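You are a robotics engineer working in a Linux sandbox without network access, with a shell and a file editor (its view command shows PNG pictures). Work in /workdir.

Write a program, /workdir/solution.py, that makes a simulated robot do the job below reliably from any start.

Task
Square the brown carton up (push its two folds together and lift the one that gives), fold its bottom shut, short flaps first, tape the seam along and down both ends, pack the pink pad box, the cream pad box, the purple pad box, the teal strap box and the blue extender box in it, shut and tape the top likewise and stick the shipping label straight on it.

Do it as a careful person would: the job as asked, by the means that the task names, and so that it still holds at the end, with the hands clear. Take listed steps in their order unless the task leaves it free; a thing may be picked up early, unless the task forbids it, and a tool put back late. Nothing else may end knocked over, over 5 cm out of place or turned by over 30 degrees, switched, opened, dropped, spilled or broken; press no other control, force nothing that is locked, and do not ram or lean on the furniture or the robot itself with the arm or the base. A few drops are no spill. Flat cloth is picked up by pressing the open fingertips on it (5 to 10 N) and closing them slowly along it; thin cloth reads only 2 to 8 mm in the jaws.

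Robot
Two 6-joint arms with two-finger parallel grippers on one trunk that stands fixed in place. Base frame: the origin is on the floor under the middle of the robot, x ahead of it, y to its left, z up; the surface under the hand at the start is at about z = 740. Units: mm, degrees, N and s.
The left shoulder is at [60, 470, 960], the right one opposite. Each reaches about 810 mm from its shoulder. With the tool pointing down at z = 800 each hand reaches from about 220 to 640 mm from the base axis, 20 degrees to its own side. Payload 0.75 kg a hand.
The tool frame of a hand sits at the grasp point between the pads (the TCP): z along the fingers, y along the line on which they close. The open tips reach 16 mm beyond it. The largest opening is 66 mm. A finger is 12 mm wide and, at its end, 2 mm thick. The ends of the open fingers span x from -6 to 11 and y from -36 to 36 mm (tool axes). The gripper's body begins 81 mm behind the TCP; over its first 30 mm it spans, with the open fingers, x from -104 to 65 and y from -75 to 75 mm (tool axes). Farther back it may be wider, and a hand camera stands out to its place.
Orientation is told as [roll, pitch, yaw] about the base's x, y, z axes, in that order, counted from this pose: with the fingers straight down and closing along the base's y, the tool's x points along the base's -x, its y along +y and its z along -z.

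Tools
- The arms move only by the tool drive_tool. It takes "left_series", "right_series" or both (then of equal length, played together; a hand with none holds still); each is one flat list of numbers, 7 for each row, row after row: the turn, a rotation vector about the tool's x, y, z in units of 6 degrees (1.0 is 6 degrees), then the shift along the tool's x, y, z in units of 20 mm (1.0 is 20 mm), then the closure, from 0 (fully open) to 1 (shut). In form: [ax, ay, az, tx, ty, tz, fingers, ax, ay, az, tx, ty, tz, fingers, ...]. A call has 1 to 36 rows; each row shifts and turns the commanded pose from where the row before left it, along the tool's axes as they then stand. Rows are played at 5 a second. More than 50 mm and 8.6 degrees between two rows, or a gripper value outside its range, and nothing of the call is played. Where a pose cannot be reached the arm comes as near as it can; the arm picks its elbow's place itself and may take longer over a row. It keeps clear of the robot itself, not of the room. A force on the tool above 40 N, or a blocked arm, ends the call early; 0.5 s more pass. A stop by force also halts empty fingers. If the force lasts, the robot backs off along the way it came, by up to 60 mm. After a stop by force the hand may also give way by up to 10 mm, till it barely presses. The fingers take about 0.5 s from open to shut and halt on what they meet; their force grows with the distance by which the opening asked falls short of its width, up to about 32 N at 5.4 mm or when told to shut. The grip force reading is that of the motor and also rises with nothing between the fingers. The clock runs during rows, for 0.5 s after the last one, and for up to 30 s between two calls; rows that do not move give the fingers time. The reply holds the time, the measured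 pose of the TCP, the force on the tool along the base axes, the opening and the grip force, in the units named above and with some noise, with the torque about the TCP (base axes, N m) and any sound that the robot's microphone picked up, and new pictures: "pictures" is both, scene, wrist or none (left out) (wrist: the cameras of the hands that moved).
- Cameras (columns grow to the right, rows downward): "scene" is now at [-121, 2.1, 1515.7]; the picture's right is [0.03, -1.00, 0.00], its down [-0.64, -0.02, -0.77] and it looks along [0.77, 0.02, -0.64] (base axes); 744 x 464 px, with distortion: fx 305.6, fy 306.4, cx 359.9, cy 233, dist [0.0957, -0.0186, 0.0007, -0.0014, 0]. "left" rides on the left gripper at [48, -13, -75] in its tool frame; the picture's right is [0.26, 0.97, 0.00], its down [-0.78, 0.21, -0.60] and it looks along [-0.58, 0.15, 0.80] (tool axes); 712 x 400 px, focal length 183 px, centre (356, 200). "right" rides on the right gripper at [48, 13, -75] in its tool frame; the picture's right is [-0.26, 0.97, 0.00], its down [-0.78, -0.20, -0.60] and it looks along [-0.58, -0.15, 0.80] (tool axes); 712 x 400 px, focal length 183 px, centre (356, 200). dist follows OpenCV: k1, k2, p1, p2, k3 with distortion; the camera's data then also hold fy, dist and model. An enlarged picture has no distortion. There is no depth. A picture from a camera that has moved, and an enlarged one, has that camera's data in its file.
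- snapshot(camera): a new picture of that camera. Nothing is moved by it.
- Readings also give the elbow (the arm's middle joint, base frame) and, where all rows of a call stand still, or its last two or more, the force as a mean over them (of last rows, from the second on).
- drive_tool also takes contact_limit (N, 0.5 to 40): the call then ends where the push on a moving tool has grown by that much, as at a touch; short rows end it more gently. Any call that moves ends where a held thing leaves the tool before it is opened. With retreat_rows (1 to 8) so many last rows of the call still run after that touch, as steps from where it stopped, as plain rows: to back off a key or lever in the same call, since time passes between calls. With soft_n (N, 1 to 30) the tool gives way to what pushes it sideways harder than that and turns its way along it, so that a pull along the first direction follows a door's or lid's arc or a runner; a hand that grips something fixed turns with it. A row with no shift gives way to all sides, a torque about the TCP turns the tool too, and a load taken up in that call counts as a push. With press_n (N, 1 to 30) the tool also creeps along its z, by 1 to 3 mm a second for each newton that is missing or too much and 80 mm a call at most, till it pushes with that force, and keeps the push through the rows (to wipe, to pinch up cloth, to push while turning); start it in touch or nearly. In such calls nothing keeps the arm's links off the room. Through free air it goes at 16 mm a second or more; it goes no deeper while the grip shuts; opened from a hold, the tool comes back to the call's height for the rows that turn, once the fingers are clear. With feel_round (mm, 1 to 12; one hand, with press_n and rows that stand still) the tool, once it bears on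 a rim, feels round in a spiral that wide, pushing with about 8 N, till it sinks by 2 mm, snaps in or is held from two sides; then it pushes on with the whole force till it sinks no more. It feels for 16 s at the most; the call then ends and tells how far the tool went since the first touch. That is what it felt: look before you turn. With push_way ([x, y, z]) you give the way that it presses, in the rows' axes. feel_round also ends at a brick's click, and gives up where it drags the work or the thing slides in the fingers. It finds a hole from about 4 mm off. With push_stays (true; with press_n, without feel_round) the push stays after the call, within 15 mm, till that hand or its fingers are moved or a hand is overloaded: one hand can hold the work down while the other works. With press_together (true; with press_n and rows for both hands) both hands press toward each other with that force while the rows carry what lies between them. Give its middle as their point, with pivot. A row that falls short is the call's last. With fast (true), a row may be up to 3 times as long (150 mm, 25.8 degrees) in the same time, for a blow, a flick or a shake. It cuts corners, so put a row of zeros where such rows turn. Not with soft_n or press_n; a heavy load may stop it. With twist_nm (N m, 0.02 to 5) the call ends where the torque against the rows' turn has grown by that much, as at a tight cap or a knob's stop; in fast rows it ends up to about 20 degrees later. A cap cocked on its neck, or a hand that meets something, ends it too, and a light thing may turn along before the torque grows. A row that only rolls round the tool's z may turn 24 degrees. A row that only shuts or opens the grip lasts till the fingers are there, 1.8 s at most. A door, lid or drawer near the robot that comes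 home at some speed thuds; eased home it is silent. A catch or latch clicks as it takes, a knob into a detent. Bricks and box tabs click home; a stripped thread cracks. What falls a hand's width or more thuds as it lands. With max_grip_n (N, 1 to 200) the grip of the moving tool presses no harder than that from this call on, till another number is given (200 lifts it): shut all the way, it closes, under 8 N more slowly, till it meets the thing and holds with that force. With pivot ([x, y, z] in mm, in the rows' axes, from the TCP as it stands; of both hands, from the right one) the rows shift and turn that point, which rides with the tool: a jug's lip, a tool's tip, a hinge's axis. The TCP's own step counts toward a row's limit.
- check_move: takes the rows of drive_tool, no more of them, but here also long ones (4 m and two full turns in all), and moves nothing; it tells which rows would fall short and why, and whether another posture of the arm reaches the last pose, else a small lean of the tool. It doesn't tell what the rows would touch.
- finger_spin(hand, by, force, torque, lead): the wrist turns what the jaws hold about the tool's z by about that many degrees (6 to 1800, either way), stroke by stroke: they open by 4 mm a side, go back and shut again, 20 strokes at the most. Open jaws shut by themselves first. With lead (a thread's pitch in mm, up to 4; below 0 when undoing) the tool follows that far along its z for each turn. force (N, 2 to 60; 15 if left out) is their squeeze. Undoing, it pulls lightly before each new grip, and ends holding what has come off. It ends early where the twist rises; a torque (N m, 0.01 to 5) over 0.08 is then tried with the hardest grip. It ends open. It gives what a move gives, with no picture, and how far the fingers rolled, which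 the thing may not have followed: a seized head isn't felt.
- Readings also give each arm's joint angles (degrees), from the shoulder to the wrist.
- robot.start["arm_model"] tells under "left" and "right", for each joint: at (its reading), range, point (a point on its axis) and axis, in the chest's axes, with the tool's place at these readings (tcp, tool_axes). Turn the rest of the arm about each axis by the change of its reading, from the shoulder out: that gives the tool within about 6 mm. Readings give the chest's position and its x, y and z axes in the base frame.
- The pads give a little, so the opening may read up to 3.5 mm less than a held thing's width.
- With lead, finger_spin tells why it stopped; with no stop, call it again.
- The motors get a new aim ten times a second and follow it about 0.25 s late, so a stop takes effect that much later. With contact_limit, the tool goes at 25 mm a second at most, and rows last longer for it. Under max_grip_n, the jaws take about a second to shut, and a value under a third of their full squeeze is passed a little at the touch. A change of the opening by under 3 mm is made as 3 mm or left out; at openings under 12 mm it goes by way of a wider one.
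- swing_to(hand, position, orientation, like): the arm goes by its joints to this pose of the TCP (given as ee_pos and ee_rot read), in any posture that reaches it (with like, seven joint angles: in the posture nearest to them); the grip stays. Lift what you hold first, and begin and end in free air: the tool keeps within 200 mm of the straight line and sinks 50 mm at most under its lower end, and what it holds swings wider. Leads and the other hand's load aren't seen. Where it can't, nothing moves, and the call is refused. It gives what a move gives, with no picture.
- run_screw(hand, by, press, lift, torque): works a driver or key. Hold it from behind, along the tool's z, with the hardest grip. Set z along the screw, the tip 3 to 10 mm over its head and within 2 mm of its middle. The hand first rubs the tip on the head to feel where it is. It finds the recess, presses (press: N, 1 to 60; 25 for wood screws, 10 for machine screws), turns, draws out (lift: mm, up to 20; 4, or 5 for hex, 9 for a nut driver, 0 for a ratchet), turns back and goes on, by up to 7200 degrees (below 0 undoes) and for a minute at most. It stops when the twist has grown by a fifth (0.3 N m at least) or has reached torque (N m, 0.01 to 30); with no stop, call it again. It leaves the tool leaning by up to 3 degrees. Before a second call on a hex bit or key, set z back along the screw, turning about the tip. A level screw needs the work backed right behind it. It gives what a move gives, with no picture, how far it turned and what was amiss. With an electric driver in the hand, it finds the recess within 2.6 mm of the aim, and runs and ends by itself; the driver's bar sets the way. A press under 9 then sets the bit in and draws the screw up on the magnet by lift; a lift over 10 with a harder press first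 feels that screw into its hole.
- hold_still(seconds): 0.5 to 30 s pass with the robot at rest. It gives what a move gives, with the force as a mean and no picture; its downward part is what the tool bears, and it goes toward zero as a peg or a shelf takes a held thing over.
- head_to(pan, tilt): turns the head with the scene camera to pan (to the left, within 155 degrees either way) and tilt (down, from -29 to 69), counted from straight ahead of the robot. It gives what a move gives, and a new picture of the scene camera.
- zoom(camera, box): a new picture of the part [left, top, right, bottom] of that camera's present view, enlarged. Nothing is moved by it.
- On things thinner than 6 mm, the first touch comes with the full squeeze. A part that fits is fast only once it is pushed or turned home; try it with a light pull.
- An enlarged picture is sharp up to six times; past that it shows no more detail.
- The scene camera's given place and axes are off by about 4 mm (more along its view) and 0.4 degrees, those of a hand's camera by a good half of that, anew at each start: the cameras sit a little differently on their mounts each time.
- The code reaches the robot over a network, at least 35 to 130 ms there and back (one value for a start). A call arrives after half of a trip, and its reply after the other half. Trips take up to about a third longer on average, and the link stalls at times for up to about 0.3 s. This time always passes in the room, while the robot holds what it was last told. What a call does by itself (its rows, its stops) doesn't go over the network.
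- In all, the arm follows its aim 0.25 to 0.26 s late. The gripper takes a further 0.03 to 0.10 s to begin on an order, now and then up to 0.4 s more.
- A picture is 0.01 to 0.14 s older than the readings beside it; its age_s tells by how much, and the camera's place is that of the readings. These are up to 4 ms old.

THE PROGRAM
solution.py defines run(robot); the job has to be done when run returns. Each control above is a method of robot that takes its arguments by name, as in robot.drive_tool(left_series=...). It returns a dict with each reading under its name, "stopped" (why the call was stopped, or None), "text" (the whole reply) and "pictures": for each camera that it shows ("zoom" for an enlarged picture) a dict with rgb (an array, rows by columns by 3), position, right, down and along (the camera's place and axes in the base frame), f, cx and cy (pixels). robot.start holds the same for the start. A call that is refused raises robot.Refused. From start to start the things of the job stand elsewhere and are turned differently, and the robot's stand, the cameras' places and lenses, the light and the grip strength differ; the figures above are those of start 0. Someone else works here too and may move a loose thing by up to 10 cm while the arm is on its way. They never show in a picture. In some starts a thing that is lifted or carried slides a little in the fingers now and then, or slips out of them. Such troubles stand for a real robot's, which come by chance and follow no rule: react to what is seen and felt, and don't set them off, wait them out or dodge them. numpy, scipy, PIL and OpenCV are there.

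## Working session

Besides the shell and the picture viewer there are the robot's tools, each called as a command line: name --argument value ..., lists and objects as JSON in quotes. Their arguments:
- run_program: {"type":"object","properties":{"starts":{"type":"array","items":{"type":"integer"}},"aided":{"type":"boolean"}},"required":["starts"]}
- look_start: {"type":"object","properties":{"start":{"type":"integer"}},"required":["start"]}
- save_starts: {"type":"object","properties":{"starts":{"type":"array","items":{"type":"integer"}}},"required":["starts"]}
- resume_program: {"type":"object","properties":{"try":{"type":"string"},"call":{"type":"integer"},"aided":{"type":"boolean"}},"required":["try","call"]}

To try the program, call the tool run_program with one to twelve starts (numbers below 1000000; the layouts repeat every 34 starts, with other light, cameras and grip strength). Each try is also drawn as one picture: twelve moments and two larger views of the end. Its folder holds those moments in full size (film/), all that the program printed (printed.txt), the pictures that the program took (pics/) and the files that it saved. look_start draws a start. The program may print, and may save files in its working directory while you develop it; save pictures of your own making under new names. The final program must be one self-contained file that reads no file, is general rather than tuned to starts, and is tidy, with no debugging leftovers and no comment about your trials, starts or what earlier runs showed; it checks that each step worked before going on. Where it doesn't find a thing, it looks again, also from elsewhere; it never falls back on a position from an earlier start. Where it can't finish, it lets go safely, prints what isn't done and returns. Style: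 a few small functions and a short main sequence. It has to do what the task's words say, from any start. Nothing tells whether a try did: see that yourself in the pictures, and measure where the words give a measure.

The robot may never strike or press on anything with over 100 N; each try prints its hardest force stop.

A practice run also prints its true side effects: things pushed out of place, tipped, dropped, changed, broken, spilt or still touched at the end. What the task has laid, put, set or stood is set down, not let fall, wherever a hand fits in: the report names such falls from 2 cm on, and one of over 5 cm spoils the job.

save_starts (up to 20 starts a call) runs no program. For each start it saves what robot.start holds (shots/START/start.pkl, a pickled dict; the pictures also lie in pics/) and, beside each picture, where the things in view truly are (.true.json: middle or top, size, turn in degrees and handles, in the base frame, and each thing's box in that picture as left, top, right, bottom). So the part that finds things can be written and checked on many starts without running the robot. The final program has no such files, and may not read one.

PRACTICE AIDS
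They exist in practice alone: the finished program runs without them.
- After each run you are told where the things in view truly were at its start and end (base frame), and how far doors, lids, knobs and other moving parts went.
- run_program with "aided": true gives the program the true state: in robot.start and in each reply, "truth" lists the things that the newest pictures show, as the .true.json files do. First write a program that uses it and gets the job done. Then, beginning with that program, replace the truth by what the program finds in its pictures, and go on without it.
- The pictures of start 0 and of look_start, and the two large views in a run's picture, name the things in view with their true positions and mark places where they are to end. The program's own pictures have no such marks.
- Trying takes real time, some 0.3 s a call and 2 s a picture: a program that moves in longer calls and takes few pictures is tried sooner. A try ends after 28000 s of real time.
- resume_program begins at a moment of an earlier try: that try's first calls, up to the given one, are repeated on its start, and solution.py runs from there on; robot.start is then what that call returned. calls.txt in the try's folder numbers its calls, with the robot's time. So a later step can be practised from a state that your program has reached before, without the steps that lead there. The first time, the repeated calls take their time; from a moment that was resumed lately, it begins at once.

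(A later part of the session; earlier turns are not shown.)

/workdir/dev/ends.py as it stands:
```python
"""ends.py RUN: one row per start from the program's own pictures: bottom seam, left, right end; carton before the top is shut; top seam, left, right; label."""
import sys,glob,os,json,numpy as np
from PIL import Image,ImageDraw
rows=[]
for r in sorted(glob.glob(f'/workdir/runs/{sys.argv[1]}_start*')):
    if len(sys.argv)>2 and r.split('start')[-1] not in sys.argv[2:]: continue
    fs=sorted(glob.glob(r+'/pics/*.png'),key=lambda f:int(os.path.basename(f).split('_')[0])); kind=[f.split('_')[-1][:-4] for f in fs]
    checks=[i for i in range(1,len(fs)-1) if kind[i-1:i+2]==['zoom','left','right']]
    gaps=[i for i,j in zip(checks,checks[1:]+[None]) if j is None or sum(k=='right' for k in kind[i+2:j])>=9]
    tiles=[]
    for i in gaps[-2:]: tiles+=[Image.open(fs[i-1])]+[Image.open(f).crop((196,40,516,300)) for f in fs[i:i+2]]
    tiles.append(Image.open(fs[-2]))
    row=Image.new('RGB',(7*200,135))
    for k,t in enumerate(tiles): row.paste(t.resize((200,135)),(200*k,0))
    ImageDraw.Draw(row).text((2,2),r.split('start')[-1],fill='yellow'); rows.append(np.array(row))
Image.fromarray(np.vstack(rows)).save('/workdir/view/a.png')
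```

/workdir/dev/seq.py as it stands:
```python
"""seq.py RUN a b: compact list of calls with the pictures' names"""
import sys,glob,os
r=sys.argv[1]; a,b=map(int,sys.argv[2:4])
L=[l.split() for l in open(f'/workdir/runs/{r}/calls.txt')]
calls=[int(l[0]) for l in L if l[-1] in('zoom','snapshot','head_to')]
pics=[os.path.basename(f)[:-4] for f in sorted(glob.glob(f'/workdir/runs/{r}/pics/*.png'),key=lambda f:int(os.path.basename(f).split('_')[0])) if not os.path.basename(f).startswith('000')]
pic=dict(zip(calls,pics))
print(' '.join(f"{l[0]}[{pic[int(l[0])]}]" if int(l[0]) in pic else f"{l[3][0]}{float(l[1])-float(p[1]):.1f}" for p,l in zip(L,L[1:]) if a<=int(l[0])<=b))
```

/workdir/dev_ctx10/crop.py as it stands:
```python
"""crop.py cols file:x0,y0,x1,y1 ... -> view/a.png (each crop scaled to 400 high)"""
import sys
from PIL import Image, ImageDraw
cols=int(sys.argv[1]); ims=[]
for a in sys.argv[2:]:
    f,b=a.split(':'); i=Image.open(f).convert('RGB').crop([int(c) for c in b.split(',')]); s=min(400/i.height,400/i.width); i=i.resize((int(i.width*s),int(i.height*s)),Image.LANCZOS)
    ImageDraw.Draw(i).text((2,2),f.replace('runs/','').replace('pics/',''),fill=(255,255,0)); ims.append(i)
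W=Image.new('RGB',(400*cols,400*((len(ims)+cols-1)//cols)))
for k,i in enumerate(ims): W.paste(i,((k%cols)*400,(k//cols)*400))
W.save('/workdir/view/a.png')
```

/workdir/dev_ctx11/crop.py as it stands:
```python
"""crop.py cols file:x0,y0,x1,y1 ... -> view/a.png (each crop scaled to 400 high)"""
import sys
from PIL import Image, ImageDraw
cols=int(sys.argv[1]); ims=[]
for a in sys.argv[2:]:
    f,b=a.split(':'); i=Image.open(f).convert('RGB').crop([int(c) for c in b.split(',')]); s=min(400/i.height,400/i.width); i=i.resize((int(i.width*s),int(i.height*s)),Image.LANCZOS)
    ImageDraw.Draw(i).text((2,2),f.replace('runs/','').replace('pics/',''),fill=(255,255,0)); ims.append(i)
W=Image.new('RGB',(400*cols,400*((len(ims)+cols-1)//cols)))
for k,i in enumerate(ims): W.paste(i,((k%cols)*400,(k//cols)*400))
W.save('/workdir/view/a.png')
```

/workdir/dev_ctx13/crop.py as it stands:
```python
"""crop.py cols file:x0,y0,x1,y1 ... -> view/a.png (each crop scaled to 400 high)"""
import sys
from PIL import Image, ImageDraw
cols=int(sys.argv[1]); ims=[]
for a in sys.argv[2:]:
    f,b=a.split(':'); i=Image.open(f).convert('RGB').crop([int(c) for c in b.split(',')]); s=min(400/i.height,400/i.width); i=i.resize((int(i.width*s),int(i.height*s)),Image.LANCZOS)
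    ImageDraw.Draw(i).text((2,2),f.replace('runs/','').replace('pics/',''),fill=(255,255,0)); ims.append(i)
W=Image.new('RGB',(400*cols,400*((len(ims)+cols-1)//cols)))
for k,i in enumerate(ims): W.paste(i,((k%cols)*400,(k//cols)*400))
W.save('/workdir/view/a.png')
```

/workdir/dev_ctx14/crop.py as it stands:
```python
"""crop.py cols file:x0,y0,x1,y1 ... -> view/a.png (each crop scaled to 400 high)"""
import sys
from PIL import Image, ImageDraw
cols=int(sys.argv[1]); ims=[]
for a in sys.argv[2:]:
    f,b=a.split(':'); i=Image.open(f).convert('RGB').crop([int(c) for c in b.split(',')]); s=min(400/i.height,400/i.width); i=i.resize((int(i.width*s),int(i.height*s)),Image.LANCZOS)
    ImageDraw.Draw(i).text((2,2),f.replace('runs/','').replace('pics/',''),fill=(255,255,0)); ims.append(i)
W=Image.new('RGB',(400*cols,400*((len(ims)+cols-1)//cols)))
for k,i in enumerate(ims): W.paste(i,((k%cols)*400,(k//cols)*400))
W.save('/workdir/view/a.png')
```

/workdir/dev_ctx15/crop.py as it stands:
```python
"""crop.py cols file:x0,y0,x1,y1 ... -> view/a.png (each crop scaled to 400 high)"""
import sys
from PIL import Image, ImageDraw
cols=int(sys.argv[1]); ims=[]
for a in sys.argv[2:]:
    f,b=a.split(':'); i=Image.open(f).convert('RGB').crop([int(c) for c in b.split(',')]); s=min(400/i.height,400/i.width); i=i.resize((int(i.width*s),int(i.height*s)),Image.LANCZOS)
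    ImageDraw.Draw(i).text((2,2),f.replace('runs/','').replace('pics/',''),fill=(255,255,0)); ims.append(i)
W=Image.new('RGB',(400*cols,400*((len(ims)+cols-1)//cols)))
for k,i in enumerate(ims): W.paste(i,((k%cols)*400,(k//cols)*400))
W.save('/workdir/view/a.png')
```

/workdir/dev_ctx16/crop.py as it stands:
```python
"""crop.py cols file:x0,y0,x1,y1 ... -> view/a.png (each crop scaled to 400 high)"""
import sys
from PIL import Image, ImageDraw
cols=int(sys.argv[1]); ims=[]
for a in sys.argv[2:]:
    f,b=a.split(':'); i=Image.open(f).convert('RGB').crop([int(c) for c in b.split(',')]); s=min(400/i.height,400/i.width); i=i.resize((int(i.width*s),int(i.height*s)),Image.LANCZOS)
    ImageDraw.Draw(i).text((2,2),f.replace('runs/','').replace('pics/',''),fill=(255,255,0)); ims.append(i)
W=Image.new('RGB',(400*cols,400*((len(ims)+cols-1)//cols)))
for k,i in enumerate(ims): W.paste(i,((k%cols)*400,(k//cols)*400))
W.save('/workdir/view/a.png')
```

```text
truly, at the start (base frame, mm): brown carton middle [480.0, -56.0, 742.0], turned -77.0 degrees; pink pad box middle [513.0, 248.0, 767.0], turned 8.0 degrees; brown carton inside top [437.0, -67.0, 828.0], turned -77.0 degrees; cream pad box middle [369.0, 234.0, 767.0], turned 3.0 degrees; purple pad box middle [566.0, 167.0, 767.0], turned 6.0 degrees; teal strap box middle [444.0, 155.0, 764.0], turned 9.0 degrees; blue extender box middle [332.0, 144.0, 764.0], turned 2.0 degrees; shipping label middle [716.0, -280.0, 815.0], turned -95.0 degrees; goods board middle [447.0, 199.0, 744.0], turned -84.0 degrees; brown carton front bottom flap middle [389.0, -78.0, 742.0], turned to 0.0 degrees (shut 90.0, open 0.0); brown carton left bottom flap middle [384.0, -43.0, 749.0], turned to 0.0 degrees (shut 90.0, open 0.0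); brown carton back bottom flap middle [428.0, -243.0, 752.0], turned to 0.0 degrees (shut 90.0, open 0.0); brown carton left wall middle [472.0, -22.0, 749.0], turned to 2.0 degrees (shut 90.0, open 0.0); brown carton back wall middle [519.0, -222.0, 752.0], turned to 178.0 degrees (shut 90.0, open 0.0); brown carton left top flap middle [559.0, -1.0, 749.0], turned to 0.0 degrees (shut 90.0, open 0.0); brown carton front top flap middle [571.0, -34.0, 742.0], turned to 0.0 degrees (shut 90.0, open 0.0)
truly, at the end (base frame, mm): brown carton middle [486.0, -178.0, 792.0], turned -74.0 degrees; shipping label middle [360.0, -208.0, 845.0], turned 15.0 degrees; brown carton back top flap middle [359.0, -208.0, 843.0], turned to 90.0 degrees (shut 90.0, open 0.0); brown carton right top flap middle [425.0, -274.0, 839.0], turned to 89.9 degrees (shut 90.0, open 0.0); brown carton back wall middle [317.0, -220.0, 792.0], turned to 88.1 degrees (shut 90.0, open 0.0); brown carton right wall middle [435.0, -316.0, 792.0], turned to 91.9 degrees (shut 90.0, open 0.0); brown carton front top flap middle [444.0, -190.0, 843.0], turned to 90.2 degrees (shut 90.0, open 0.0); brown carton left top flap middle [378.0, -124.0, 839.0], turned to 89.9 degrees (shut 90.0, open 0.0); red tape gun middle [474.0, -498.0, 769.0], turned 2.0 degrees
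truly, parts that move: brown carton front bottom flap turns from 90 (shut) to 0 (open) degrees: 0 at the start, 0 to 90.3 on the way, 90 at the end; brown carton left bottom flap turns from 90 (shut) to 0 (open) degrees: 0 at the start, 0 to 95.4 on the way, 89.7 at the end; brown carton back bottom flap turns from 90 (shut) to 0 (open) degrees: 0 at the start, 0 to 90.3 on the way, 90 at the end; brown carton left wall turns from 90 (shut) to 0 (open) degrees: 2 at the start, 2 to 135 on the way, 91.9 at the end; brown carton back wall turns from 90 (shut) to 0 (open) degrees: 178 at the start, 45 to 178 on the way, 88.1 at the end; brown carton left top flap turns from 90 (shut) to 0 (open) degrees: 0 at the start, -3.4 to 99.4 on the way, 89.9 at the end; brown carton front top flap turns from 90 (shut) to 0 (open) degrees: 0 at the start, 0 to 90.3 on the way, 90.2 at the end; brown carton right bottom flap turns from 90 (shut) to 0 (open) degrees: -0 at the start, -0.1 to 101.3 on the way, 89.7 at the end
square_up: the carton has not opened
square_up: the carton has not opened
square_up: the carton has not opened
pack: a move was cut short: stopped in row 5 (left hand): the held thing left the tool; the commanded pose is now the measured one

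start 157: the program ran to its end; ended at 1196 s after 863 calls; force stops 0; side effects: none; picture: runs/110_start157/film.png
truly, at the start (base frame, mm): pink pad box middle [385.0, 27.0, 767.0], turned 177.0 degrees; brown carton inside top [391.0, -189.0, 828.0], turned -81.0 degrees; cream pad box middle [530.0, 13.0, 767.0], turned 172.0 degrees; purple pad box middle [349.0, 117.0, 767.0], turned 175.0 degrees; teal strap box middle [471.0, 105.0, 764.0], turned 178.0 degrees; blue extender box middle [583.0, 95.0, 764.0], turned 171.0 degrees; shipping label middle [702.0, -352.0, 815.0], turned -114.0 degrees; brown carton left bottom flap middle [341.0, -162.0, 749.0], turned to 0.0 degrees (shut 90.0, open 0.0); brown carton front bottom flap middle [342.0, -197.0, 742.0], turned to 0.0 degrees (shut 90.0, open 0.0); brown carton left wall middle [429.0, -147.0, 749.0], turned to 2.0 degrees (shut 90.0, open 0.0); brown carton left top flap middle [518.0, -133.0, 749.0], turned to 0.0 degrees (shut 90.0, open 0.0); brown carton front top flap middle [528.0, -167.0, 742.0], turned to 0.0 degrees (shut 90.0, open 0.0); brown carton back bottom flap middle [369.0, -365.0, 752.0], turned to 0.0 degrees (shut 90.0, open 0.0); brown carton back wall middle [462.0, -350.0, 752.0], turned to 178.0 degrees (shut 90.0, open 0.0); brown carton back top flap middle [554.0, -335.0, 752.0], turned to 0.0 degrees (shut 90.0, open 0.0); goods board middle [459.0, 63.0, 744.0], turned 85.0 degrees
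truly, at the end (base frame, mm): brown carton middle [428.0, -252.0, 792.0], turned -75.0 degrees; shipping label middle [302.0, -282.0, 845.0], turned 15.0 degrees; brown carton back top flap middle [301.0, -280.0, 843.0], turned to 90.0 degrees (shut 90.0, open 0.0); brown carton right top flap middle [365.0, -347.0, 839.0], turned to 89.9 degrees (shut 90.0, open 0.0); brown carton back wall middle [259.0, -291.0, 792.0], turned to 88.0 degrees (shut 90.0, open 0.0); brown carton front top flap middle [387.0, -263.0, 843.0], turned to 90.2 degrees (shut 90.0, open 0.0); brown carton right wall middle [375.0, -389.0, 792.0], turned to 92.0 degrees (shut 90.0, open 0.0); brown carton left top flap middle [322.0, -196.0, 839.0], turned to 89.9 degrees (shut 90.0, open 0.0); brown carton left wall middle [312.0, -154.0, 792.0], turned to 92.0 degrees (shut 90.0, open 0.0)
truly, parts that move: brown carton left bottom flap turns from 90 (shut) to 0 (open) degrees: 0 at the start, 0 to 102 on the way, 89.7 at the end; brown carton front bottom flap turns from 90 (shut) to 0 (open) degrees: 0 at the start, 0 to 90.3 on the way, 90 at the end; brown carton left wall turns from 90 (shut) to 0 (open) degrees: 2 at the start, 2 to 135 on the way, 92 at the end; brown carton left top flap turns from 90 (shut) to 0 (open) degrees: 0 at the start, -1.7 to 93.4 on the way, 89.9 at the end; brown carton front top flap turns from 90 (shut) to 0 (open) degrees: 0 at the start, -0.7 to 90.3 on the way, 90.2 at the end; brown carton back bottom flap turns from 90 (shut) to 0 (open) degrees: 0 at the start, 0 to 90.3 on the way, 90 at the end; brown carton back wall turns from 90 (shut) to 0 (open) degrees: 178 at the start, 45 to 178 on the way, 88 at the end; brown carton back top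 flap turns from 90 (shut) to 0 (open) degrees: 0 at the start, -0.4 to 90.3 on the way, 90 at the end

start 158: the program ran to its end; ended at 1428 s after 1037 calls; force stops 1, the hardest at 40 N; side effects: none; picture: runs/110_start158/film.png
truly, at the start (base frame, mm): brown carton middle [454.0, -33.0, 742.0], turned -76.0 degrees; pink pad box middle [515.0, 273.0, 767.0], turned 2.0 degrees; brown carton inside top [411.0, -43.0, 828.0], turned -76.0 degrees; cream pad box middle [370.0, 273.0, 767.0], turned -3.0 degrees; purple pad box middle [560.0, 187.0, 767.0], turned 0.0 degrees; teal strap box middle [437.0, 187.0, 764.0], turned 3.0 degrees; blue extender box middle [325.0, 187.0, 764.0], turned -4.0 degrees; shipping label middle [718.0, -292.0, 815.0], turned -82.0 degrees; goods board middle [445.0, 230.0, 744.0], turned -90.0 degrees; brown carton left bottom flap middle [359.0, -20.0, 749.0], turned to 0.0 degrees (shut 90.0, open 0.0); brown carton front bottom flap middle [363.0, -55.0, 742.0], turned to 0.0 degrees (shut 90.0, open 0.0); brown carton back bottom flap middle [403.0, -220.0, 752.0], turned to 0.0 degrees (shut 90.0, open 0.0); brown carton left wall middle [446.0, 1.0, 749.0], turned to 2.0 degrees (shut 90.0, open 0.0); brown carton back wall middle [494.0, -198.0, 752.0], turned to 178.0 degrees (shut 90.0, open 0.0); brown carton left top flap middle [534.0, 23.0, 749.0], turned to 0.0 degrees (shut 90.0, open 0.0); brown carton front top flap middle [546.0, -11.0, 742.0], turned to 0.0 degrees (shut 90.0, open 0.0)
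truly, at the end (base frame, mm): brown carton middle [482.0, -175.0, 792.0], turned -73.0 degrees; shipping label middle [359.0, -209.0, 845.0], turned 16.0 degrees; brown carton back top flap middle [355.0, -207.0, 843.0], turned to 90.1 degrees (shut 90.0, open 0.0); brown carton right top flap middle [422.0, -272.0, 839.0], turned to 89.9 degrees (shut 90.0, open 0.0); brown carton back wall middle [314.0, -220.0, 792.0], turned to 88.0 degrees (shut 90.0, open 0.0); brown carton right wall middle [433.0, -314.0, 792.0], turned to 92.0 degrees (shut 90.0, open 0.0); brown carton front top flap middle [440.0, -188.0, 843.0], turned to 90.2 degrees (shut 90.0, open 0.0); brown carton left top flap middle [373.0, -123.0, 839.0], turned to 89.9 degrees (shut 90.0, open 0.0); red tape gun middle [450.0, -432.0, 769.0], turned 5.0 degrees
truly, parts that move: brown carton left bottom flap turns from 90 (shut) to 0 (open) degrees: 0 at the start, 0 to 94.7 on the way, 89.7 at the end; brown carton front bottom flap turns from 90 (shut) to 0 (open) degrees: 0 at the start, 0 to 90.3 on the way, 90 at the end; brown carton back bottom flap turns from 90 (shut) to 0 (open) degrees: 0 at the start, -1 to 90.3 on the way, 90 at the end; brown carton left wall turns from 90 (shut) to 0 (open) degrees: 2 at the start, 2 to 135 on the way, 92 at the end; brown carton back wall turns from 90 (shut) to 0 (open) degrees: 178 at the start, 45 to 178 on the way, 88 at the end; brown carton left top flap turns from 90 (shut) to 0 (open) degrees: 0 at the start, -1.7 to 93.1 on the way, 89.9 at the end; brown carton front top flap turns from 90 (shut) to 0 (open) degrees: 0 at the start, -0.9 to 90.3 on the way, 90.2 at the end; brown carton right bottom flap turns from 90 (shut) to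 0 (open) degrees: -0 at the start, -0 to 103.2 on the way, 89.7 at the end
square_up: the carton has not opened
square_up: the carton has not opened
square_up: the carton has not opened
pack: the blue is not seen in its place

start 159: the program ran to its end; ended at 1213 s after 876 calls; force stops 0; side effects: none; picture: runs/110_start159/film.png
truly, at the start (base frame, mm): brown carton middle [471.0, -50.0, 742.0], turned -110.0 degrees; pink pad box middle [617.0, 241.0, 767.0], turned 1.0 degrees; brown carton inside top [429.0, -36.0, 828.0], turned -110.0 degrees; cream pad box middle [472.0, 244.0, 767.0], turned -4.0 degrees; purple pad box middle [660.0, 154.0, 767.0], turned -1.0 degrees; teal strap box middle [537.0, 156.0, 764.0], turned 2.0 degrees; blue extender box middle [425.0, 159.0, 764.0], turned -5.0 degrees; shipping label middle [727.0, -264.0, 815.0], turned -102.0 degrees; brown carton back bottom flap middle [325.0, -179.0, 752.0], turned to 0.0 degrees (shut 90.0, open 0.0); goods board middle [546.0, 199.0, 744.0], turned -91.0 degrees; brown carton back wall middle [414.0, -211.0, 752.0], turned to 178.0 degrees (shut 90.0, open 0.0); brown carton front bottom flap middle [382.0, -19.0, 742.0], turned to 0.0 degrees (shut 90.0, open 0.0); brown carton left bottom flap middle [398.0, 13.0, 749.0], turned to 0.0 degrees (shut 90.0, open 0.0); brown carton left wall middle [482.0, -17.0, 749.0], turned to 2.0 degrees (shut 90.0, open 0.0); brown carton back top flap middle [502.0, -242.0, 752.0], turned to 0.0 degrees (shut 90.0, open 0.0); brown carton front top flap middle [559.0, -82.0, 742.0], turned to 0.0 degrees (shut 90.0, open 0.0)
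truly, at the end (base frame, mm): brown carton middle [477.0, -179.0, 792.0], turned -74.0 degrees; shipping label middle [351.0, -208.0, 845.0], turned 15.0 degrees; brown carton back top flap middle [350.0, -209.0, 843.0], turned to 90.0 degrees (shut 90.0, open 0.0); brown carton right top flap middle [416.0, -275.0, 839.0], turned to 89.9 degrees (shut 90.0, open 0.0); brown carton back wall middle [309.0, -222.0, 792.0], turned to 88.0 degrees (shut 90.0, open 0.0); brown carton right wall middle [427.0, -317.0, 792.0], turned to 92.0 degrees (shut 90.0, open 0.0); brown carton front top flap middle [435.0, -191.0, 843.0], turned to 90.1 degrees (shut 90.0, open 0.0); brown carton left top flap middle [369.0, -125.0, 839.0], turned to 89.9 degrees (shut 90.0, open 0.0); red tape gun middle [487.0, -430.0, 769.0], turned 3.0 degrees
truly, parts that move: brown carton back bottom flap turns from 90 (shut) to 0 (open) degrees: 0 at the start, 0 to 90.3 on the way, 90 at the end; brown carton back wall turns from 90 (shut) to 0 (open) degrees: 178 at the start, 45.3 to 178 on the way, 88 at the end; brown carton front bottom flap turns from 90 (shut) to 0 (open) degrees: 0 at the start, 0 to 90.3 on the way, 90 at the end; brown carton left bottom flap turns from 90 (shut) to 0 (open) degrees: 0 at the start, 0 to 97 on the way, 89.7 at the end; brown carton left wall turns from 90 (shut) to 0 (open) degrees: 2 at the start, 2 to 134.7 on the way, 92 at the end; brown carton back top flap turns from 90 (shut) to 0 (open) degrees: 0 at the start, -0.5 to 90.3 on the way, 90 at the end; brown carton front top flap turns from 90 (shut) to 0 (open) degrees: 0 at the start, -0.1 to 90.3 on the way, 90.1 at the end; brown carton right bottom flap turns from 90 (shut) to 0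 (open) degrees: -0 at the start, -0 to 101 on the way, 89.7 at the end

start 160: the program ran to its end; ended at 1353 s after 986 calls; force stops 1, the hardest at 40 N; side effects: none; picture: runs/110_start160/film.png
truly, at the start (base frame, mm): brown carton middle [400.0, 4.0, 742.0], turned -87.0 degrees; pink pad box middle [374.0, 282.0, 767.0], turned 173.0 degrees; brown carton inside top [356.0, 1.0, 828.0], turned -87.0 degrees; cream pad box middle [517.0, 259.0, 767.0], turned 168.0 degrees; purple pad box middle [343.0, 374.0, 767.0], turned 171.0 degrees; teal strap box middle [465.0, 354.0, 764.0], turned 174.0 degrees; blue extender box middle [575.0, 337.0, 764.0], turned 167.0 degrees; shipping label middle [644.0, -182.0, 815.0], turned -69.0 degrees; brown carton left bottom flap middle [309.0, 34.0, 749.0], turned to 0.0 degrees (shut 90.0, open 0.0); brown carton front bottom flap middle [307.0, -1.0, 742.0], turned to 0.0 degrees (shut 90.0, open 0.0); brown carton left wall middle [398.0, 39.0, 749.0], turned to 2.0 degrees (shut 90.0, open 0.0); brown carton back bottom flap middle [316.0, -171.0, 752.0], turned to 0.0 degrees (shut 90.0, open 0.0); brown carton left top flap middle [488.0, 44.0, 749.0], turned to 0.0 degrees (shut 90.0, open 0.0); brown carton back wall middle [410.0, -166.0, 752.0], turned to 178.0 degrees (shut 90.0, open 0.0); brown carton front top flap middle [494.0, 9.0, 742.0], turned to 0.0 degrees (shut 90.0, open 0.0); goods board middle [450.0, 313.0, 744.0], turned 81.0 degrees
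truly, at the end (base frame, mm): brown carton middle [489.0, -165.0, 792.0], turned -75.0 degrees; shipping label middle [362.0, -195.0, 845.0], turned 15.0 degrees; brown carton back top flap middle [362.0, -195.0, 843.0], turned to 89.9 degrees (shut 90.0, open 0.0); brown carton right top flap middle [427.0, -262.0, 839.0], turned to 89.9 degrees (shut 90.0, open 0.0); brown carton back wall middle [321.0, -207.0, 792.0], turned to 88.5 degrees (shut 90.0, open 0.0); brown carton right wall middle [437.0, -304.0, 792.0], turned to 91.6 degrees (shut 90.0, open 0.0); red tape gun middle [413.0, -386.0, 769.0], turned 5.0 degrees; brown carton front top flap middle [448.0, -177.0, 843.0], turned to 90.2 degrees (shut 90.0, open 0.0); brown carton left top flap middle [383.0, -111.0, 839.0], turned to 89.9 degrees (shut 90.0, open 0.0); goods board middle [450.0, 313.0, 744.0], turned 81.0 degrees
truly, parts that move: brown carton left bottom flap turns from 90 (shut) to 0 (open) degrees: 0 at the start, 0 to 99 on the way, 89.7 at the end; brown carton front bottom flap turns from 90 (shut) to 0 (open) degrees: 0 at the start, 0 to 90.3 on the way, 90 at the end; brown carton left wall turns from 90 (shut) to 0 (open) degrees: 2 at the start, 2 to 135 on the way, 91.5 at the end; brown carton back bottom flap turns from 90 (shut) to 0 (open) degrees: 0 at the start, 0 to 90.3 on the way, 90 at the end; brown carton left top flap turns from 90 (shut) to 0 (open) degrees: 0 at the start, -2.8 to 99.6 on the way, 89.9 at the end; brown carton back wall turns from 90 (shut) to 0 (open) degrees: 178 at the start, 45 to 178 on the way, 88.5 at the end; brown carton front top flap turns from 90 (shut) to 0 (open) degrees: 0 at the start, -0.6 to 90.3 on the way, 90.2 at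 the end; brown carton right bottom flap turns from 90 (shut) to 0 (open) degrees: -0 at the start, -0 to 102.4 on the way, 89.7 at the end
close: the carton has strayed
close: a move was cut short: stopped in row 7 (right hand): the force on the tool passed its limit at 40 N (the readings are from after the stop); the commanded pose is now the measured one

start 161: the program ran to its end; ended at 1258 s after 853 calls; force stops 0; side effects: none; picture: runs/110_start161/film.png
truly, at the start (base frame, mm): brown carton middle [406.0, -25.0, 742.0], turned -81.0 degrees; pink pad box middle [515.0, 273.0, 767.0], turned 2.0 degrees; brown carton inside top [362.0, -32.0, 828.0], turned -81.0 degrees; cream pad box middle [370.0, 273.0, 767.0], turned -3.0 degrees; purple pad box middle [560.0, 187.0, 767.0], turned 0.0 degrees; teal strap box middle [437.0, 187.0, 764.0], turned 3.0 degrees; blue extender box middle [325.0, 187.0, 764.0], turned -4.0 degrees; shipping label middle [719.0, -289.0, 815.0], turned -87.0 degrees; brown carton left bottom flap middle [311.0, -4.0, 749.0], turned to 0.0 degrees (shut 90.0, open 0.0); brown carton front bottom flap middle [313.0, -40.0, 742.0], turned to 0.0 degrees (shut 90.0, open 0.0); brown carton left wall middle [400.0, 10.0, 749.0], turned to 2.0 degrees (shut 90.0, open 0.0); goods board middle [445.0, 230.0, 744.0], turned -90.0 degrees; brown carton back bottom flap middle [339.0, -207.0, 752.0], turned to 0.0 degrees (shut 90.0, open 0.0); brown carton left top flap middle [489.0, 24.0, 749.0], turned to 0.0 degrees (shut 90.0, open 0.0); brown carton back wall middle [432.0, -193.0, 752.0], turned to 178.0 degrees (shut 90.0, open 0.0); brown carton front top flap middle [498.0, -10.0, 742.0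], turned to 0.0 degrees (shut 90.0, open 0.0)
truly, at the end (base frame, mm): brown carton middle [471.0, -190.0, 792.0], turned -72.0 degrees; shipping label middle [343.0, -225.0, 845.0], turned 17.0 degrees; brown carton back top flap middle [346.0, -225.0, 843.0], turned to 90.0 degrees (shut 90.0, open 0.0); brown carton right top flap middle [413.0, -289.0, 839.0], turned to 89.9 degrees (shut 90.0, open 0.0); brown carton back wall middle [304.0, -238.0, 792.0], turned to 88.6 degrees (shut 90.0, open 0.0); brown carton right wall middle [425.0, -330.0, 792.0], turned to 91.4 degrees (shut 90.0, open 0.0); brown carton front top flap middle [430.0, -203.0, 843.0], turned to 90.1 degrees (shut 90.0, open 0.0); brown carton left top flap middle [363.0, -139.0, 839.0], turned to 89.9 degrees (shut 90.0, open 0.0); red tape gun middle [410.0, -397.0, 769.0], turned 9.0 degrees
truly, parts that move: brown carton left bottom flap turns from 90 (shut) to 0 (open) degrees: 0 at the start, 0 to 101.8 on the way, 89.7 at the end; brown carton front bottom flap turns from 90 (shut) to 0 (open) degrees: 0 at the start, 0 to 90.3 on the way, 90 at the end; brown carton left wall turns from 90 (shut) to 0 (open) degrees: 2 at the start, 2 to 135 on the way, 91.4 at the end; brown carton back bottom flap turns from 90 (shut) to 0 (open) degrees: 0 at the start, 0 to 90.3 on the way, 90 at the end; brown carton left top flap turns from 90 (shut) to 0 (open) degrees: 0 at the start, -2.1 to 94.5 on the way, 89.9 at the end; brown carton back wall turns from 90 (shut) to 0 (open) degrees: 178 at the start, 45 to 178 on the way, 88.6 at the end; brown carton front top flap turns from 90 (shut) to 0 (open) degrees: 0 at the start, -0.1 to 90.3 on the way, 90.1 at the end; brown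 carton back top flap turns from 90 (shut) to 0 (open) degrees: 0 at the start, -1.2 to 90.3 on the way, 90 at the end
```

```bash
cd /workdir; python3 - <<'EOF'
import glob,re
from collections import Counter
c=Counter()
for d in sorted(glob.glob('runs/10[0-9]_*')+glob.glob('runs/11*')):
    try: p=open(d+'/printed.txt').read()
    except: continue
    if d.startswith('runs/109'): continue
    n=p.count('square_up: the carton has not opened'); c[n]+=1
    if n: print(d[5:],n,end='; ')
print(c)
EOF
for s in 153 155 156 158 151 154; do echo "== $s"; grep "stands\|squeezed\|opened \[" runs/110_start$s/log.txt | cut -c1-60 | tr '\n' ' ' | sed 's/score[^[]*//g; s/C \[[^[]*//g; s/  */ /g' | cut -c1-700; echo; done; python3 dev/ends.py 110
```

```text
104_start82 1; 104_start87 1; 104_start88 1; 104_start90 2; 105_start101 1; 105_start93 1; 106_start111 2; 106_start127 1; 108_start150 3; 110_start153 3; 110_start155 3; 110_start156 3; 110_start158 3; Counter({0: 65, 1: 6, 3: 5, 2: 2})
== 153
[46] opened [ 433.3 -125.9 -77.4 -0.2] [76] stands 2.5 L p[380.6 126.6 759.3] e[ 0.8 -0.6 6.5] e [88] squeezed 30 -6.3 [90] opened [ 498.9 -102.5 -68.5 12.1] [106] opened [444. -80.4 -77.3 -0.2] [132] stands 0.4 L p[399. 131.5 759.1] e[ 0.3 -1.5 6.3] [144] squeezed 30 -6.0 [146] opened [ 525.1 -102.3 -66.5 6.6] [162] opened [463.4 -75.1 -77. -0.2] [194] stands 3.9 L p[397.5 133.7 758.9] e[ 1.1 -0.8 6.1] [205] squeezed 27 -5.4 [207] opened [ 534.8 -104.9 -65.2 6.5] [223] opened [467.6 -72.5 -75.6 -0.2] [252] stands -1.0 L p[386.8 107.2 759. ] e[ 3.7 -1.4 6.2] [265] squeezed 33 -3.5 [267] opened [445.1 -72.7 -75.6 47.4] [280] opened [445.4 -83.3 -75.4 92.8] 

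== 155
[48] opened [ 493.7 -101.2 -89.5 0.4] [80] stands 1.8 L p[438.2 95.2 759.6] e[1.8 0. 6.8] er[- [92] squeezed 30 -6.5 [94] opened [ 519.4 -113.3 -76. 18.4] [110] opened [ 476.9 -122.2 -83.5 0.5] [140] stands 1.0 L p[460.3 104.3 759.6] e[ 1.7 -1.7 6.8] [151] squeezed 27 -3.7 [153] opened [ 547.5 -116.7 -76.1 20.6] [169] opened [ 504.2 -109. -83.1 0. ] [199] stands 3.2 L p[465.2 105.7 759.7] e[ 2.2 -2.6 4.8] [209] squeezed 24 -2.6 [211] opened [ 564.7 -116.2 -69.9 10. ] [227] opened [ 507.9 -109.4 -82.2 0.4] [258] stands -1.9 L p[433.3 97.2 759.5] e[ 2.1 -1.7 6.6] [271] squeezed 33 -5.1 [273] opened [466.9 -85.2 -83.5 48. ] [286] opened [ 465.8 -105.2 -83.2 92.4] 

== 156
[47] opened [ 501.7 -140. -76.4 0.5] [78] stands -0.2 L p[399.2 76.6 758.9] e[ 1.9 -2.2 6.1] [89] squeezed 27 -2.8 [91] opened [ 531.9 -180.8 -67.5 8.6] [107] opened [ 462.4 -132.8 -76.7 0.6] [124] stands -2.3 L p[399.9 83.5 758.9] e[ 2.6 -3. 6.1] [135] squeezed 27 -1.8 [137] opened [ 530.6 -174.6 -67.4 8.5] [153] opened [ 464.5 -126.4 -76.9 -0.1] [172] stands 1.2 L p[395.6 94.1 758.9] e[0.9 1.6 6.1] er[ [184] squeezed 30 -7.0 [186] opened [ 529.5 -159.4 -67. 9. ] [202] opened [ 462.4 -115. -76.9 -0.1] [231] stands -1.3 L p[396.3 95.9 758.9] e[-0.7 1.3 6.1] [245] squeezed 36 -6.8 [247] opened [453.6 -84.9 -77.5 48.2] [260] opened [ 457.3 -106. -77.9 92.3] 

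== 158
[47] opened [ 481.8 -119.4 -76.4 0.8] [64] stands 2.2 L p[417. 99. 759.] e[ 0.8 -0.6 6.2] er[- [75] squeezed 27 -3.4 [77] opened [ 560.6 -165.2 -63.1 8.6] [93] opened [ 478.9 -110.9 -75.1 0.8] [124] stands 0.2 L p[392.5 100.2 759.3] e[ 0.3 -1.4 6.5] [135] squeezed 27 -2.9 [137] opened [ 532.7 -150.1 -62.7 8.7] [153] opened [ 462.6 -107.5 -75.1 0.7] [169] stands 3.9 L p[391.8 111.5 759. ] e[-0.5 1.5 6.2] [180] squeezed 27 -6.4 [182] opened [ 537. -138.5 -62. 8.6] [199] opened [459.9 -98.7 -74.1 0.6] [216] stands -1.1 L p[388.7 115.5 759.2] e[ 2.7 -2.2 6.4] [228] squeezed 30 -1.7 [230] opened [451.1 -61.8 -74.3 49.3] [243] opened [453.1 -76.2 -74.8 92.5] 

== 151
[46] opened [ 461. -298.7 -95. -0.2] [75] stands -0.6 L p[425. -11.4 759.8] e[ 0.4 -2.1 5. ] [88] squeezed 33 -8.5 [90] opened [ 449.4 -189.8 -90.1 49.2] [103] opened [ 443.6 -212.2 -89.5 92.4] 

== 154
[47] opened [ 380.1 -143.1 -101. -0.1] [77] stands -0.5 L p[378.1 57.8 757.9] e[0.5 0.4 5.1] er[ [88] squeezed 27 -13.6 [90] opened [ 380.7 -119.9 -96.5 50.8] [102] opened [ 369.8 -146.8 -95.5 92. ] 
```

View /workdir/view/a.png

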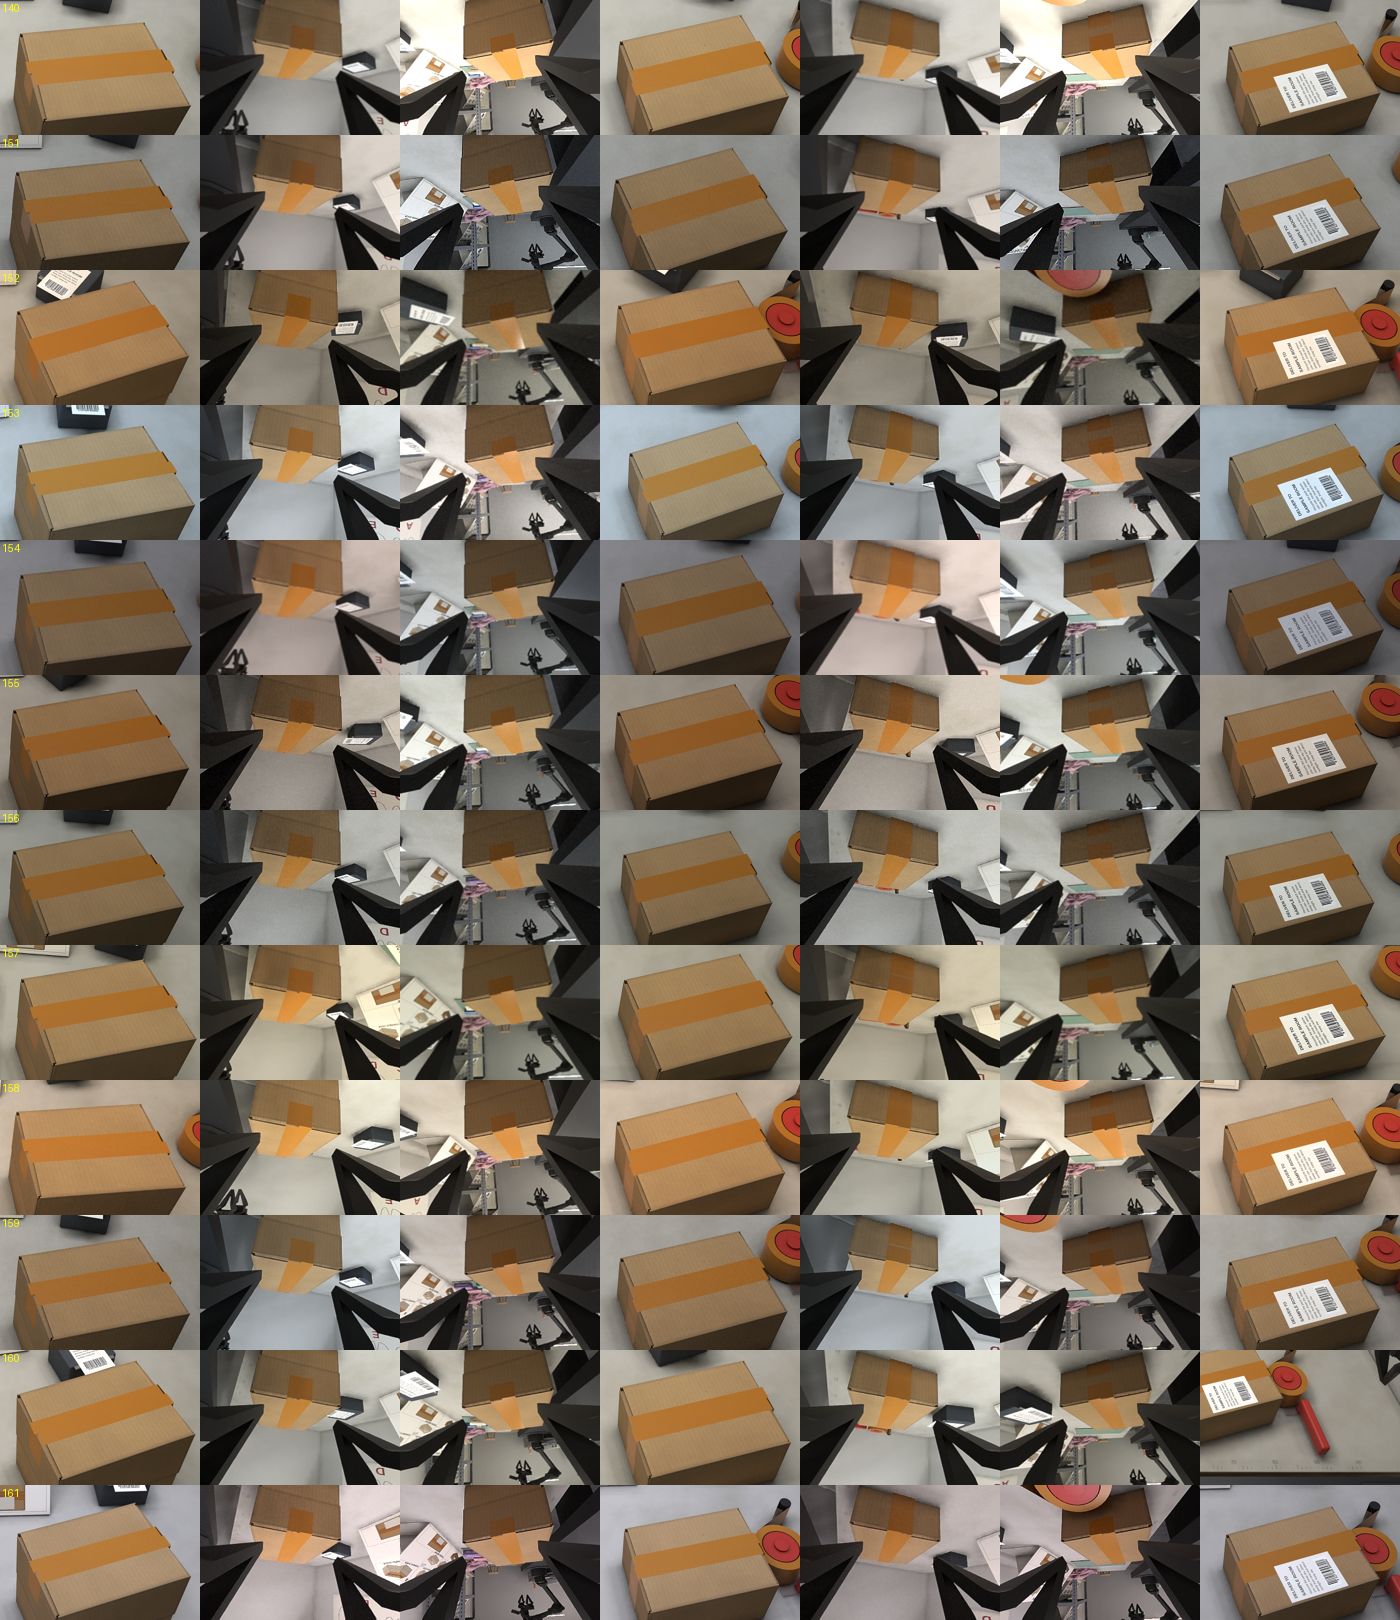

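```bash
cd /workdir; for s in 153 160 158; do echo "== $s"; grep -B3 -A1 "left the tool\|passed its limit" runs/110_start$s/log.txt | cut -c1-190 | head -9; done; echo; grep -A12 "left the tool" runs/110_start153/log.txt | grep "tape gun" | cut -c1-150 | head -3; grep "tape gun" runs/110_start153/log.txt | cut -c1-110 | tail -8
```

```text
== 153
[457]   roll [-120.  -34.   18.] w 23.2 l 9 t -6 ax [-4.  5.] m [9. 3. 3.] true [-161.  -27.  -39.] mine [-136.   -3.  -38.] F 25
[458]   ! drive_tool ['heard: snap']
[468]   grip [-5.9 -0.4  0.  -0.2  1.8 -0.5] 0.68 n 1 pivot 0.9 O-err [-5.3 -4.7 -0.7] w 21.8 
[469]   ! drive_tool ['stopped in row 14 (right hand): the held thing left the tool; the commanded pose is now the measured one']
[469] FAILED close a move was cut short: stopped in row 14 (right hand): the held thing left the tool; the commanded pose is now the measured one C [294.0, -225.0, 876.0] -79.0 tilt 90 back.
[469]   where L p[ 219.3  401.6 1099.6] e[-0.7  1.6 -0.4] er[ 0.2 -0.1  0.2] F[1. 0. 1.] w17.8 R p[ 402.9 -597.7  808.4] e[0. 0. 0.] er[0. 0. 0.] F[-2. -1.  0.] w0.0
== 160
[842]   roll [-120.  -34.   48.] w 22.0 l 45 t 9 ax [ -2. -13.] m [ 4. -1. 10.] true [-140.    0.  -58.] mine [-127.    0.  -47.] F 34
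[843]   ! drive_tool ['heard: snap']
[853]   grip [  0.1  -1.5   1.6   1.4 -10.    5.8] 0.41 n 24 pivot 8.0 O-err [ 8.2 -5.4 -8.1] w 21.7 
[861]   ! drive_tool ['stopped in row 7 (right hand): the force on the tool passed its limit at 40 N (the readings are from after the stop); the commanded pose is now the measured one']
[861] FAILED close a move was cut short: stopped in row 7 (right hand): the force on the tool passed its limit at 40 N (the readings are from after the stop); the commanded pose is now the m
[861]   where L p[ 219.3  401.6 1100. ] e[-0.7  1.6 -0. ] er[0.4 0.  0.2] F[2. 1. 0.] w18.1 R p[ 392.1 -409.3  784.9] e[0. 0. 0.] er[0. 0. 0.] F[ 1. -2.  5.] w21.7
== 158
[182]   opened [ 537.  -138.5  -62.     8.6] score 0.65 match 0.40 | C [433.0, -2.0, 782.0] -74.0 tilt 19 back.wall=178 left.wall=2
[183] FAILED square_up the carton has not opened C [432.0, -9.0, 744.0] -75.0 tilt 1 back.wall=178 left.wall=2
[183]   where L p[393.6 110.4 759.4] e[1.2 0.5 6.6] er[-0.3 -0.   0.4] F[-8.  8. 14.] w0.0 R p[ 499.  -302.9  767.7] e[-0.5 -1.2  1.2] er[-0.1  0.1  0.1] F[4. 0. 3.] w0.0
[185]   ! drive_tool ['stopped in row 1 (left hand): the force on the tool passed its limit at 40 N (the readings are from after the stop); the commanded pose is now the measured one']
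[199]   opened [459.9 -98.7 -74.1   0.6] score 0.92 match 0.93 | C [429.0, -13.0, 742.0] -74.0 tilt 0

[44]   locate tape gun scene [ 464.9 -392.9    8.5] score 0.85 match 0.96
[373]   locate tape gun scene [ 461.8 -410.1    5.2] score 0.66 match 0.80
[376]   locate tape gun right [ 460.6 -409.6    5.2] score 0.78 match 1.00
[915]   locate tape gun scene [ 476.5 -560.4   10.9] score 0.51 match 0.71
[919]   locate tape gun right [ 476.2 -566.6    8.3] score 0.79 match 1.00
[1021]   locate tape gun scene [ 467.5 -411.3    6.4] score 0.87 match 0.93
[1081]   locate tape gun scene [ 467.5 -411.2    6.4] score 0.84 match 0.96
```

```bash
cd /workdir; cat runs/108_start140/printed.txt | cut -c1-150; wc -l runs/108_start140/calls.txt; python3 dev/seq.py 108_start140 815 860; ls runs/108_start140/pics | grep png | tail -24 | tr '\n' ' '; grep "label" runs/110_start140/log.txt | cut -c1-140 | tail -9; cat runs/110_start140/ck_top.txt
```

```text
stick_label: a move was cut short: stopped in row 5 (right hand): the held thing left the tool; the commanded pose is now the measured one
stick_label: the label was not found
stick_label: the label was not found
stick_label: the label was not found
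stick_label: the label was not found
Stopped, as stick_label did not work. Not done: stick_label, press_label, return_gun
955 runs/108_start140/calls.txt
815[875_zoom] s1.6 s1.5 s1.4 d2.9 820[880_zoom] d1.6 d1.0 d2.1 d2.0 d1.2 d2.0 d1.3 d1.4 d1.2 d1.3 d1.2 d1.7 d1.2 d1.6 s1.2 d1.8 s1.4 s1.5 s1.4 840[901_zoom] 841[902_zoom] 842[903_zoom] s2.0 844[905_left] s1.9 s1.5 s1.4 848[909_left] s1.4 s1.4 s1.6 s1.5 853[914_right] s1.6 s1.5 s2.0 857[918_right] s1.9 d1.4 d1.4
903_zoom.png 905_left.png 909_left.png 914_right.png 918_right.png 930_zoom.png 931_zoom.png 932_zoom.png 934_left.png 938_left.png 943_right.png 948_right.png 960_zoom.png 961_zoom.png 962_zoom.png 964_left.png 968_left.png 973_right.png 977_right.png 989_zoom.png 990_zoom.png 991_zoom.png 993_left.png 997_left.png [46]   locate label scene [ 692.9 -290.9  -15.3] score 0.90 match 1.00
[841]   locate label scene [ 692.9 -290.9  -15.4] score 0.90 match 1.00
[846]   locate label scene [ 692.4 -290.5  -15.4] score 0.40 match 0.36
[852]   label 55 [639.0, -281.0, 865.0] yaw -105.0 tilt 64 [710.0, -299.0, 777.0] yaw -104.0 tilt 0
[867] CK stick_label t=1261.3 C [482.0, -193.0, 792.0] -74.0 tilt 90 back.t=90 back.wall=88 front.t=90 left.t=90 right.b=90 right.t=90 right
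[869]   locate stuck label scene [ 359.4 -219.1  -74.9] score 0.87 match 1.00
[879]   locate stuck label scene [ 360.2 -218.3  -74.9] score 0.87 match 1.00
[879] CK press_label t=1286.0 C [483.0, -192.0, 792.0] -74.0 tilt 90 back.b=90 back.t=90 back.wall=88 front.t=90 left.t=90 right.b=90 right.
839 1214.2
```

```bash
cd /workdir; sed -n 814,842p runs/108_start140/calls.txt | awk '{printf "%s:%s:%s ",$1,$2,substr($4,1,5)}'; echo; grep -n -i "label" runs/110_start140/log.txt | sed -n 4,4p | cut -c1-100; sed -n 841,853p runs/110_start140/calls.txt | awk '{printf "%s:%s:%s ",$1,$2,substr($4,1,5)}'; python3 dev/crop.py 3 runs/108_start140/pics/901_zoom.png:0,0,744,464 runs/108_start140/pics/905_left.png:0,0,712,400 runs/108_start140/pics/914_right.png:0,0,712,400
```

```text
814:1192.7:zoom 815:1193.0:zoom 816:1194.6:swing 817:1196.1:swing 818:1197.5:swing 819:1200.4:drive 820:1200.5:zoom 821:1202.1:drive 822:1203.1:drive 823:1205.2:drive 824:1207.2:drive 825:1208.4:drive 826:1210.4:drive 827:1211.7:drive 828:1213.1:drive 829:1214.3:drive 830:1215.6:drive 831:1216.8:drive 832:1218.5:drive 833:1219.7:drive 834:1221.3:drive 835:1222.5:swing 836:1224.3:drive 837:1225.7:swing 838:1227.2:swing 839:1228.6:swing 840:1228.7:zoom 841:1229.0:zoom 842:1229.3:zoom 
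469:[852]   label 55 [639.0, -281.0, 865.0] yaw -105.0 tilt 64 [710.0, -299.0, 777.0] yaw -104.0 til
841:1214.6:zoom 842:1216.2:swing 843:1217.7:swing 844:1219.2:swing 845:1222.0:drive 846:1222.2:zoom 847:1223.7:drive 848:1224.7:drive 849:1226.8:drive 850:1228.8:drive 851:1230.1:drive 852:1234.5:drive 853:1235.8:drive 
```

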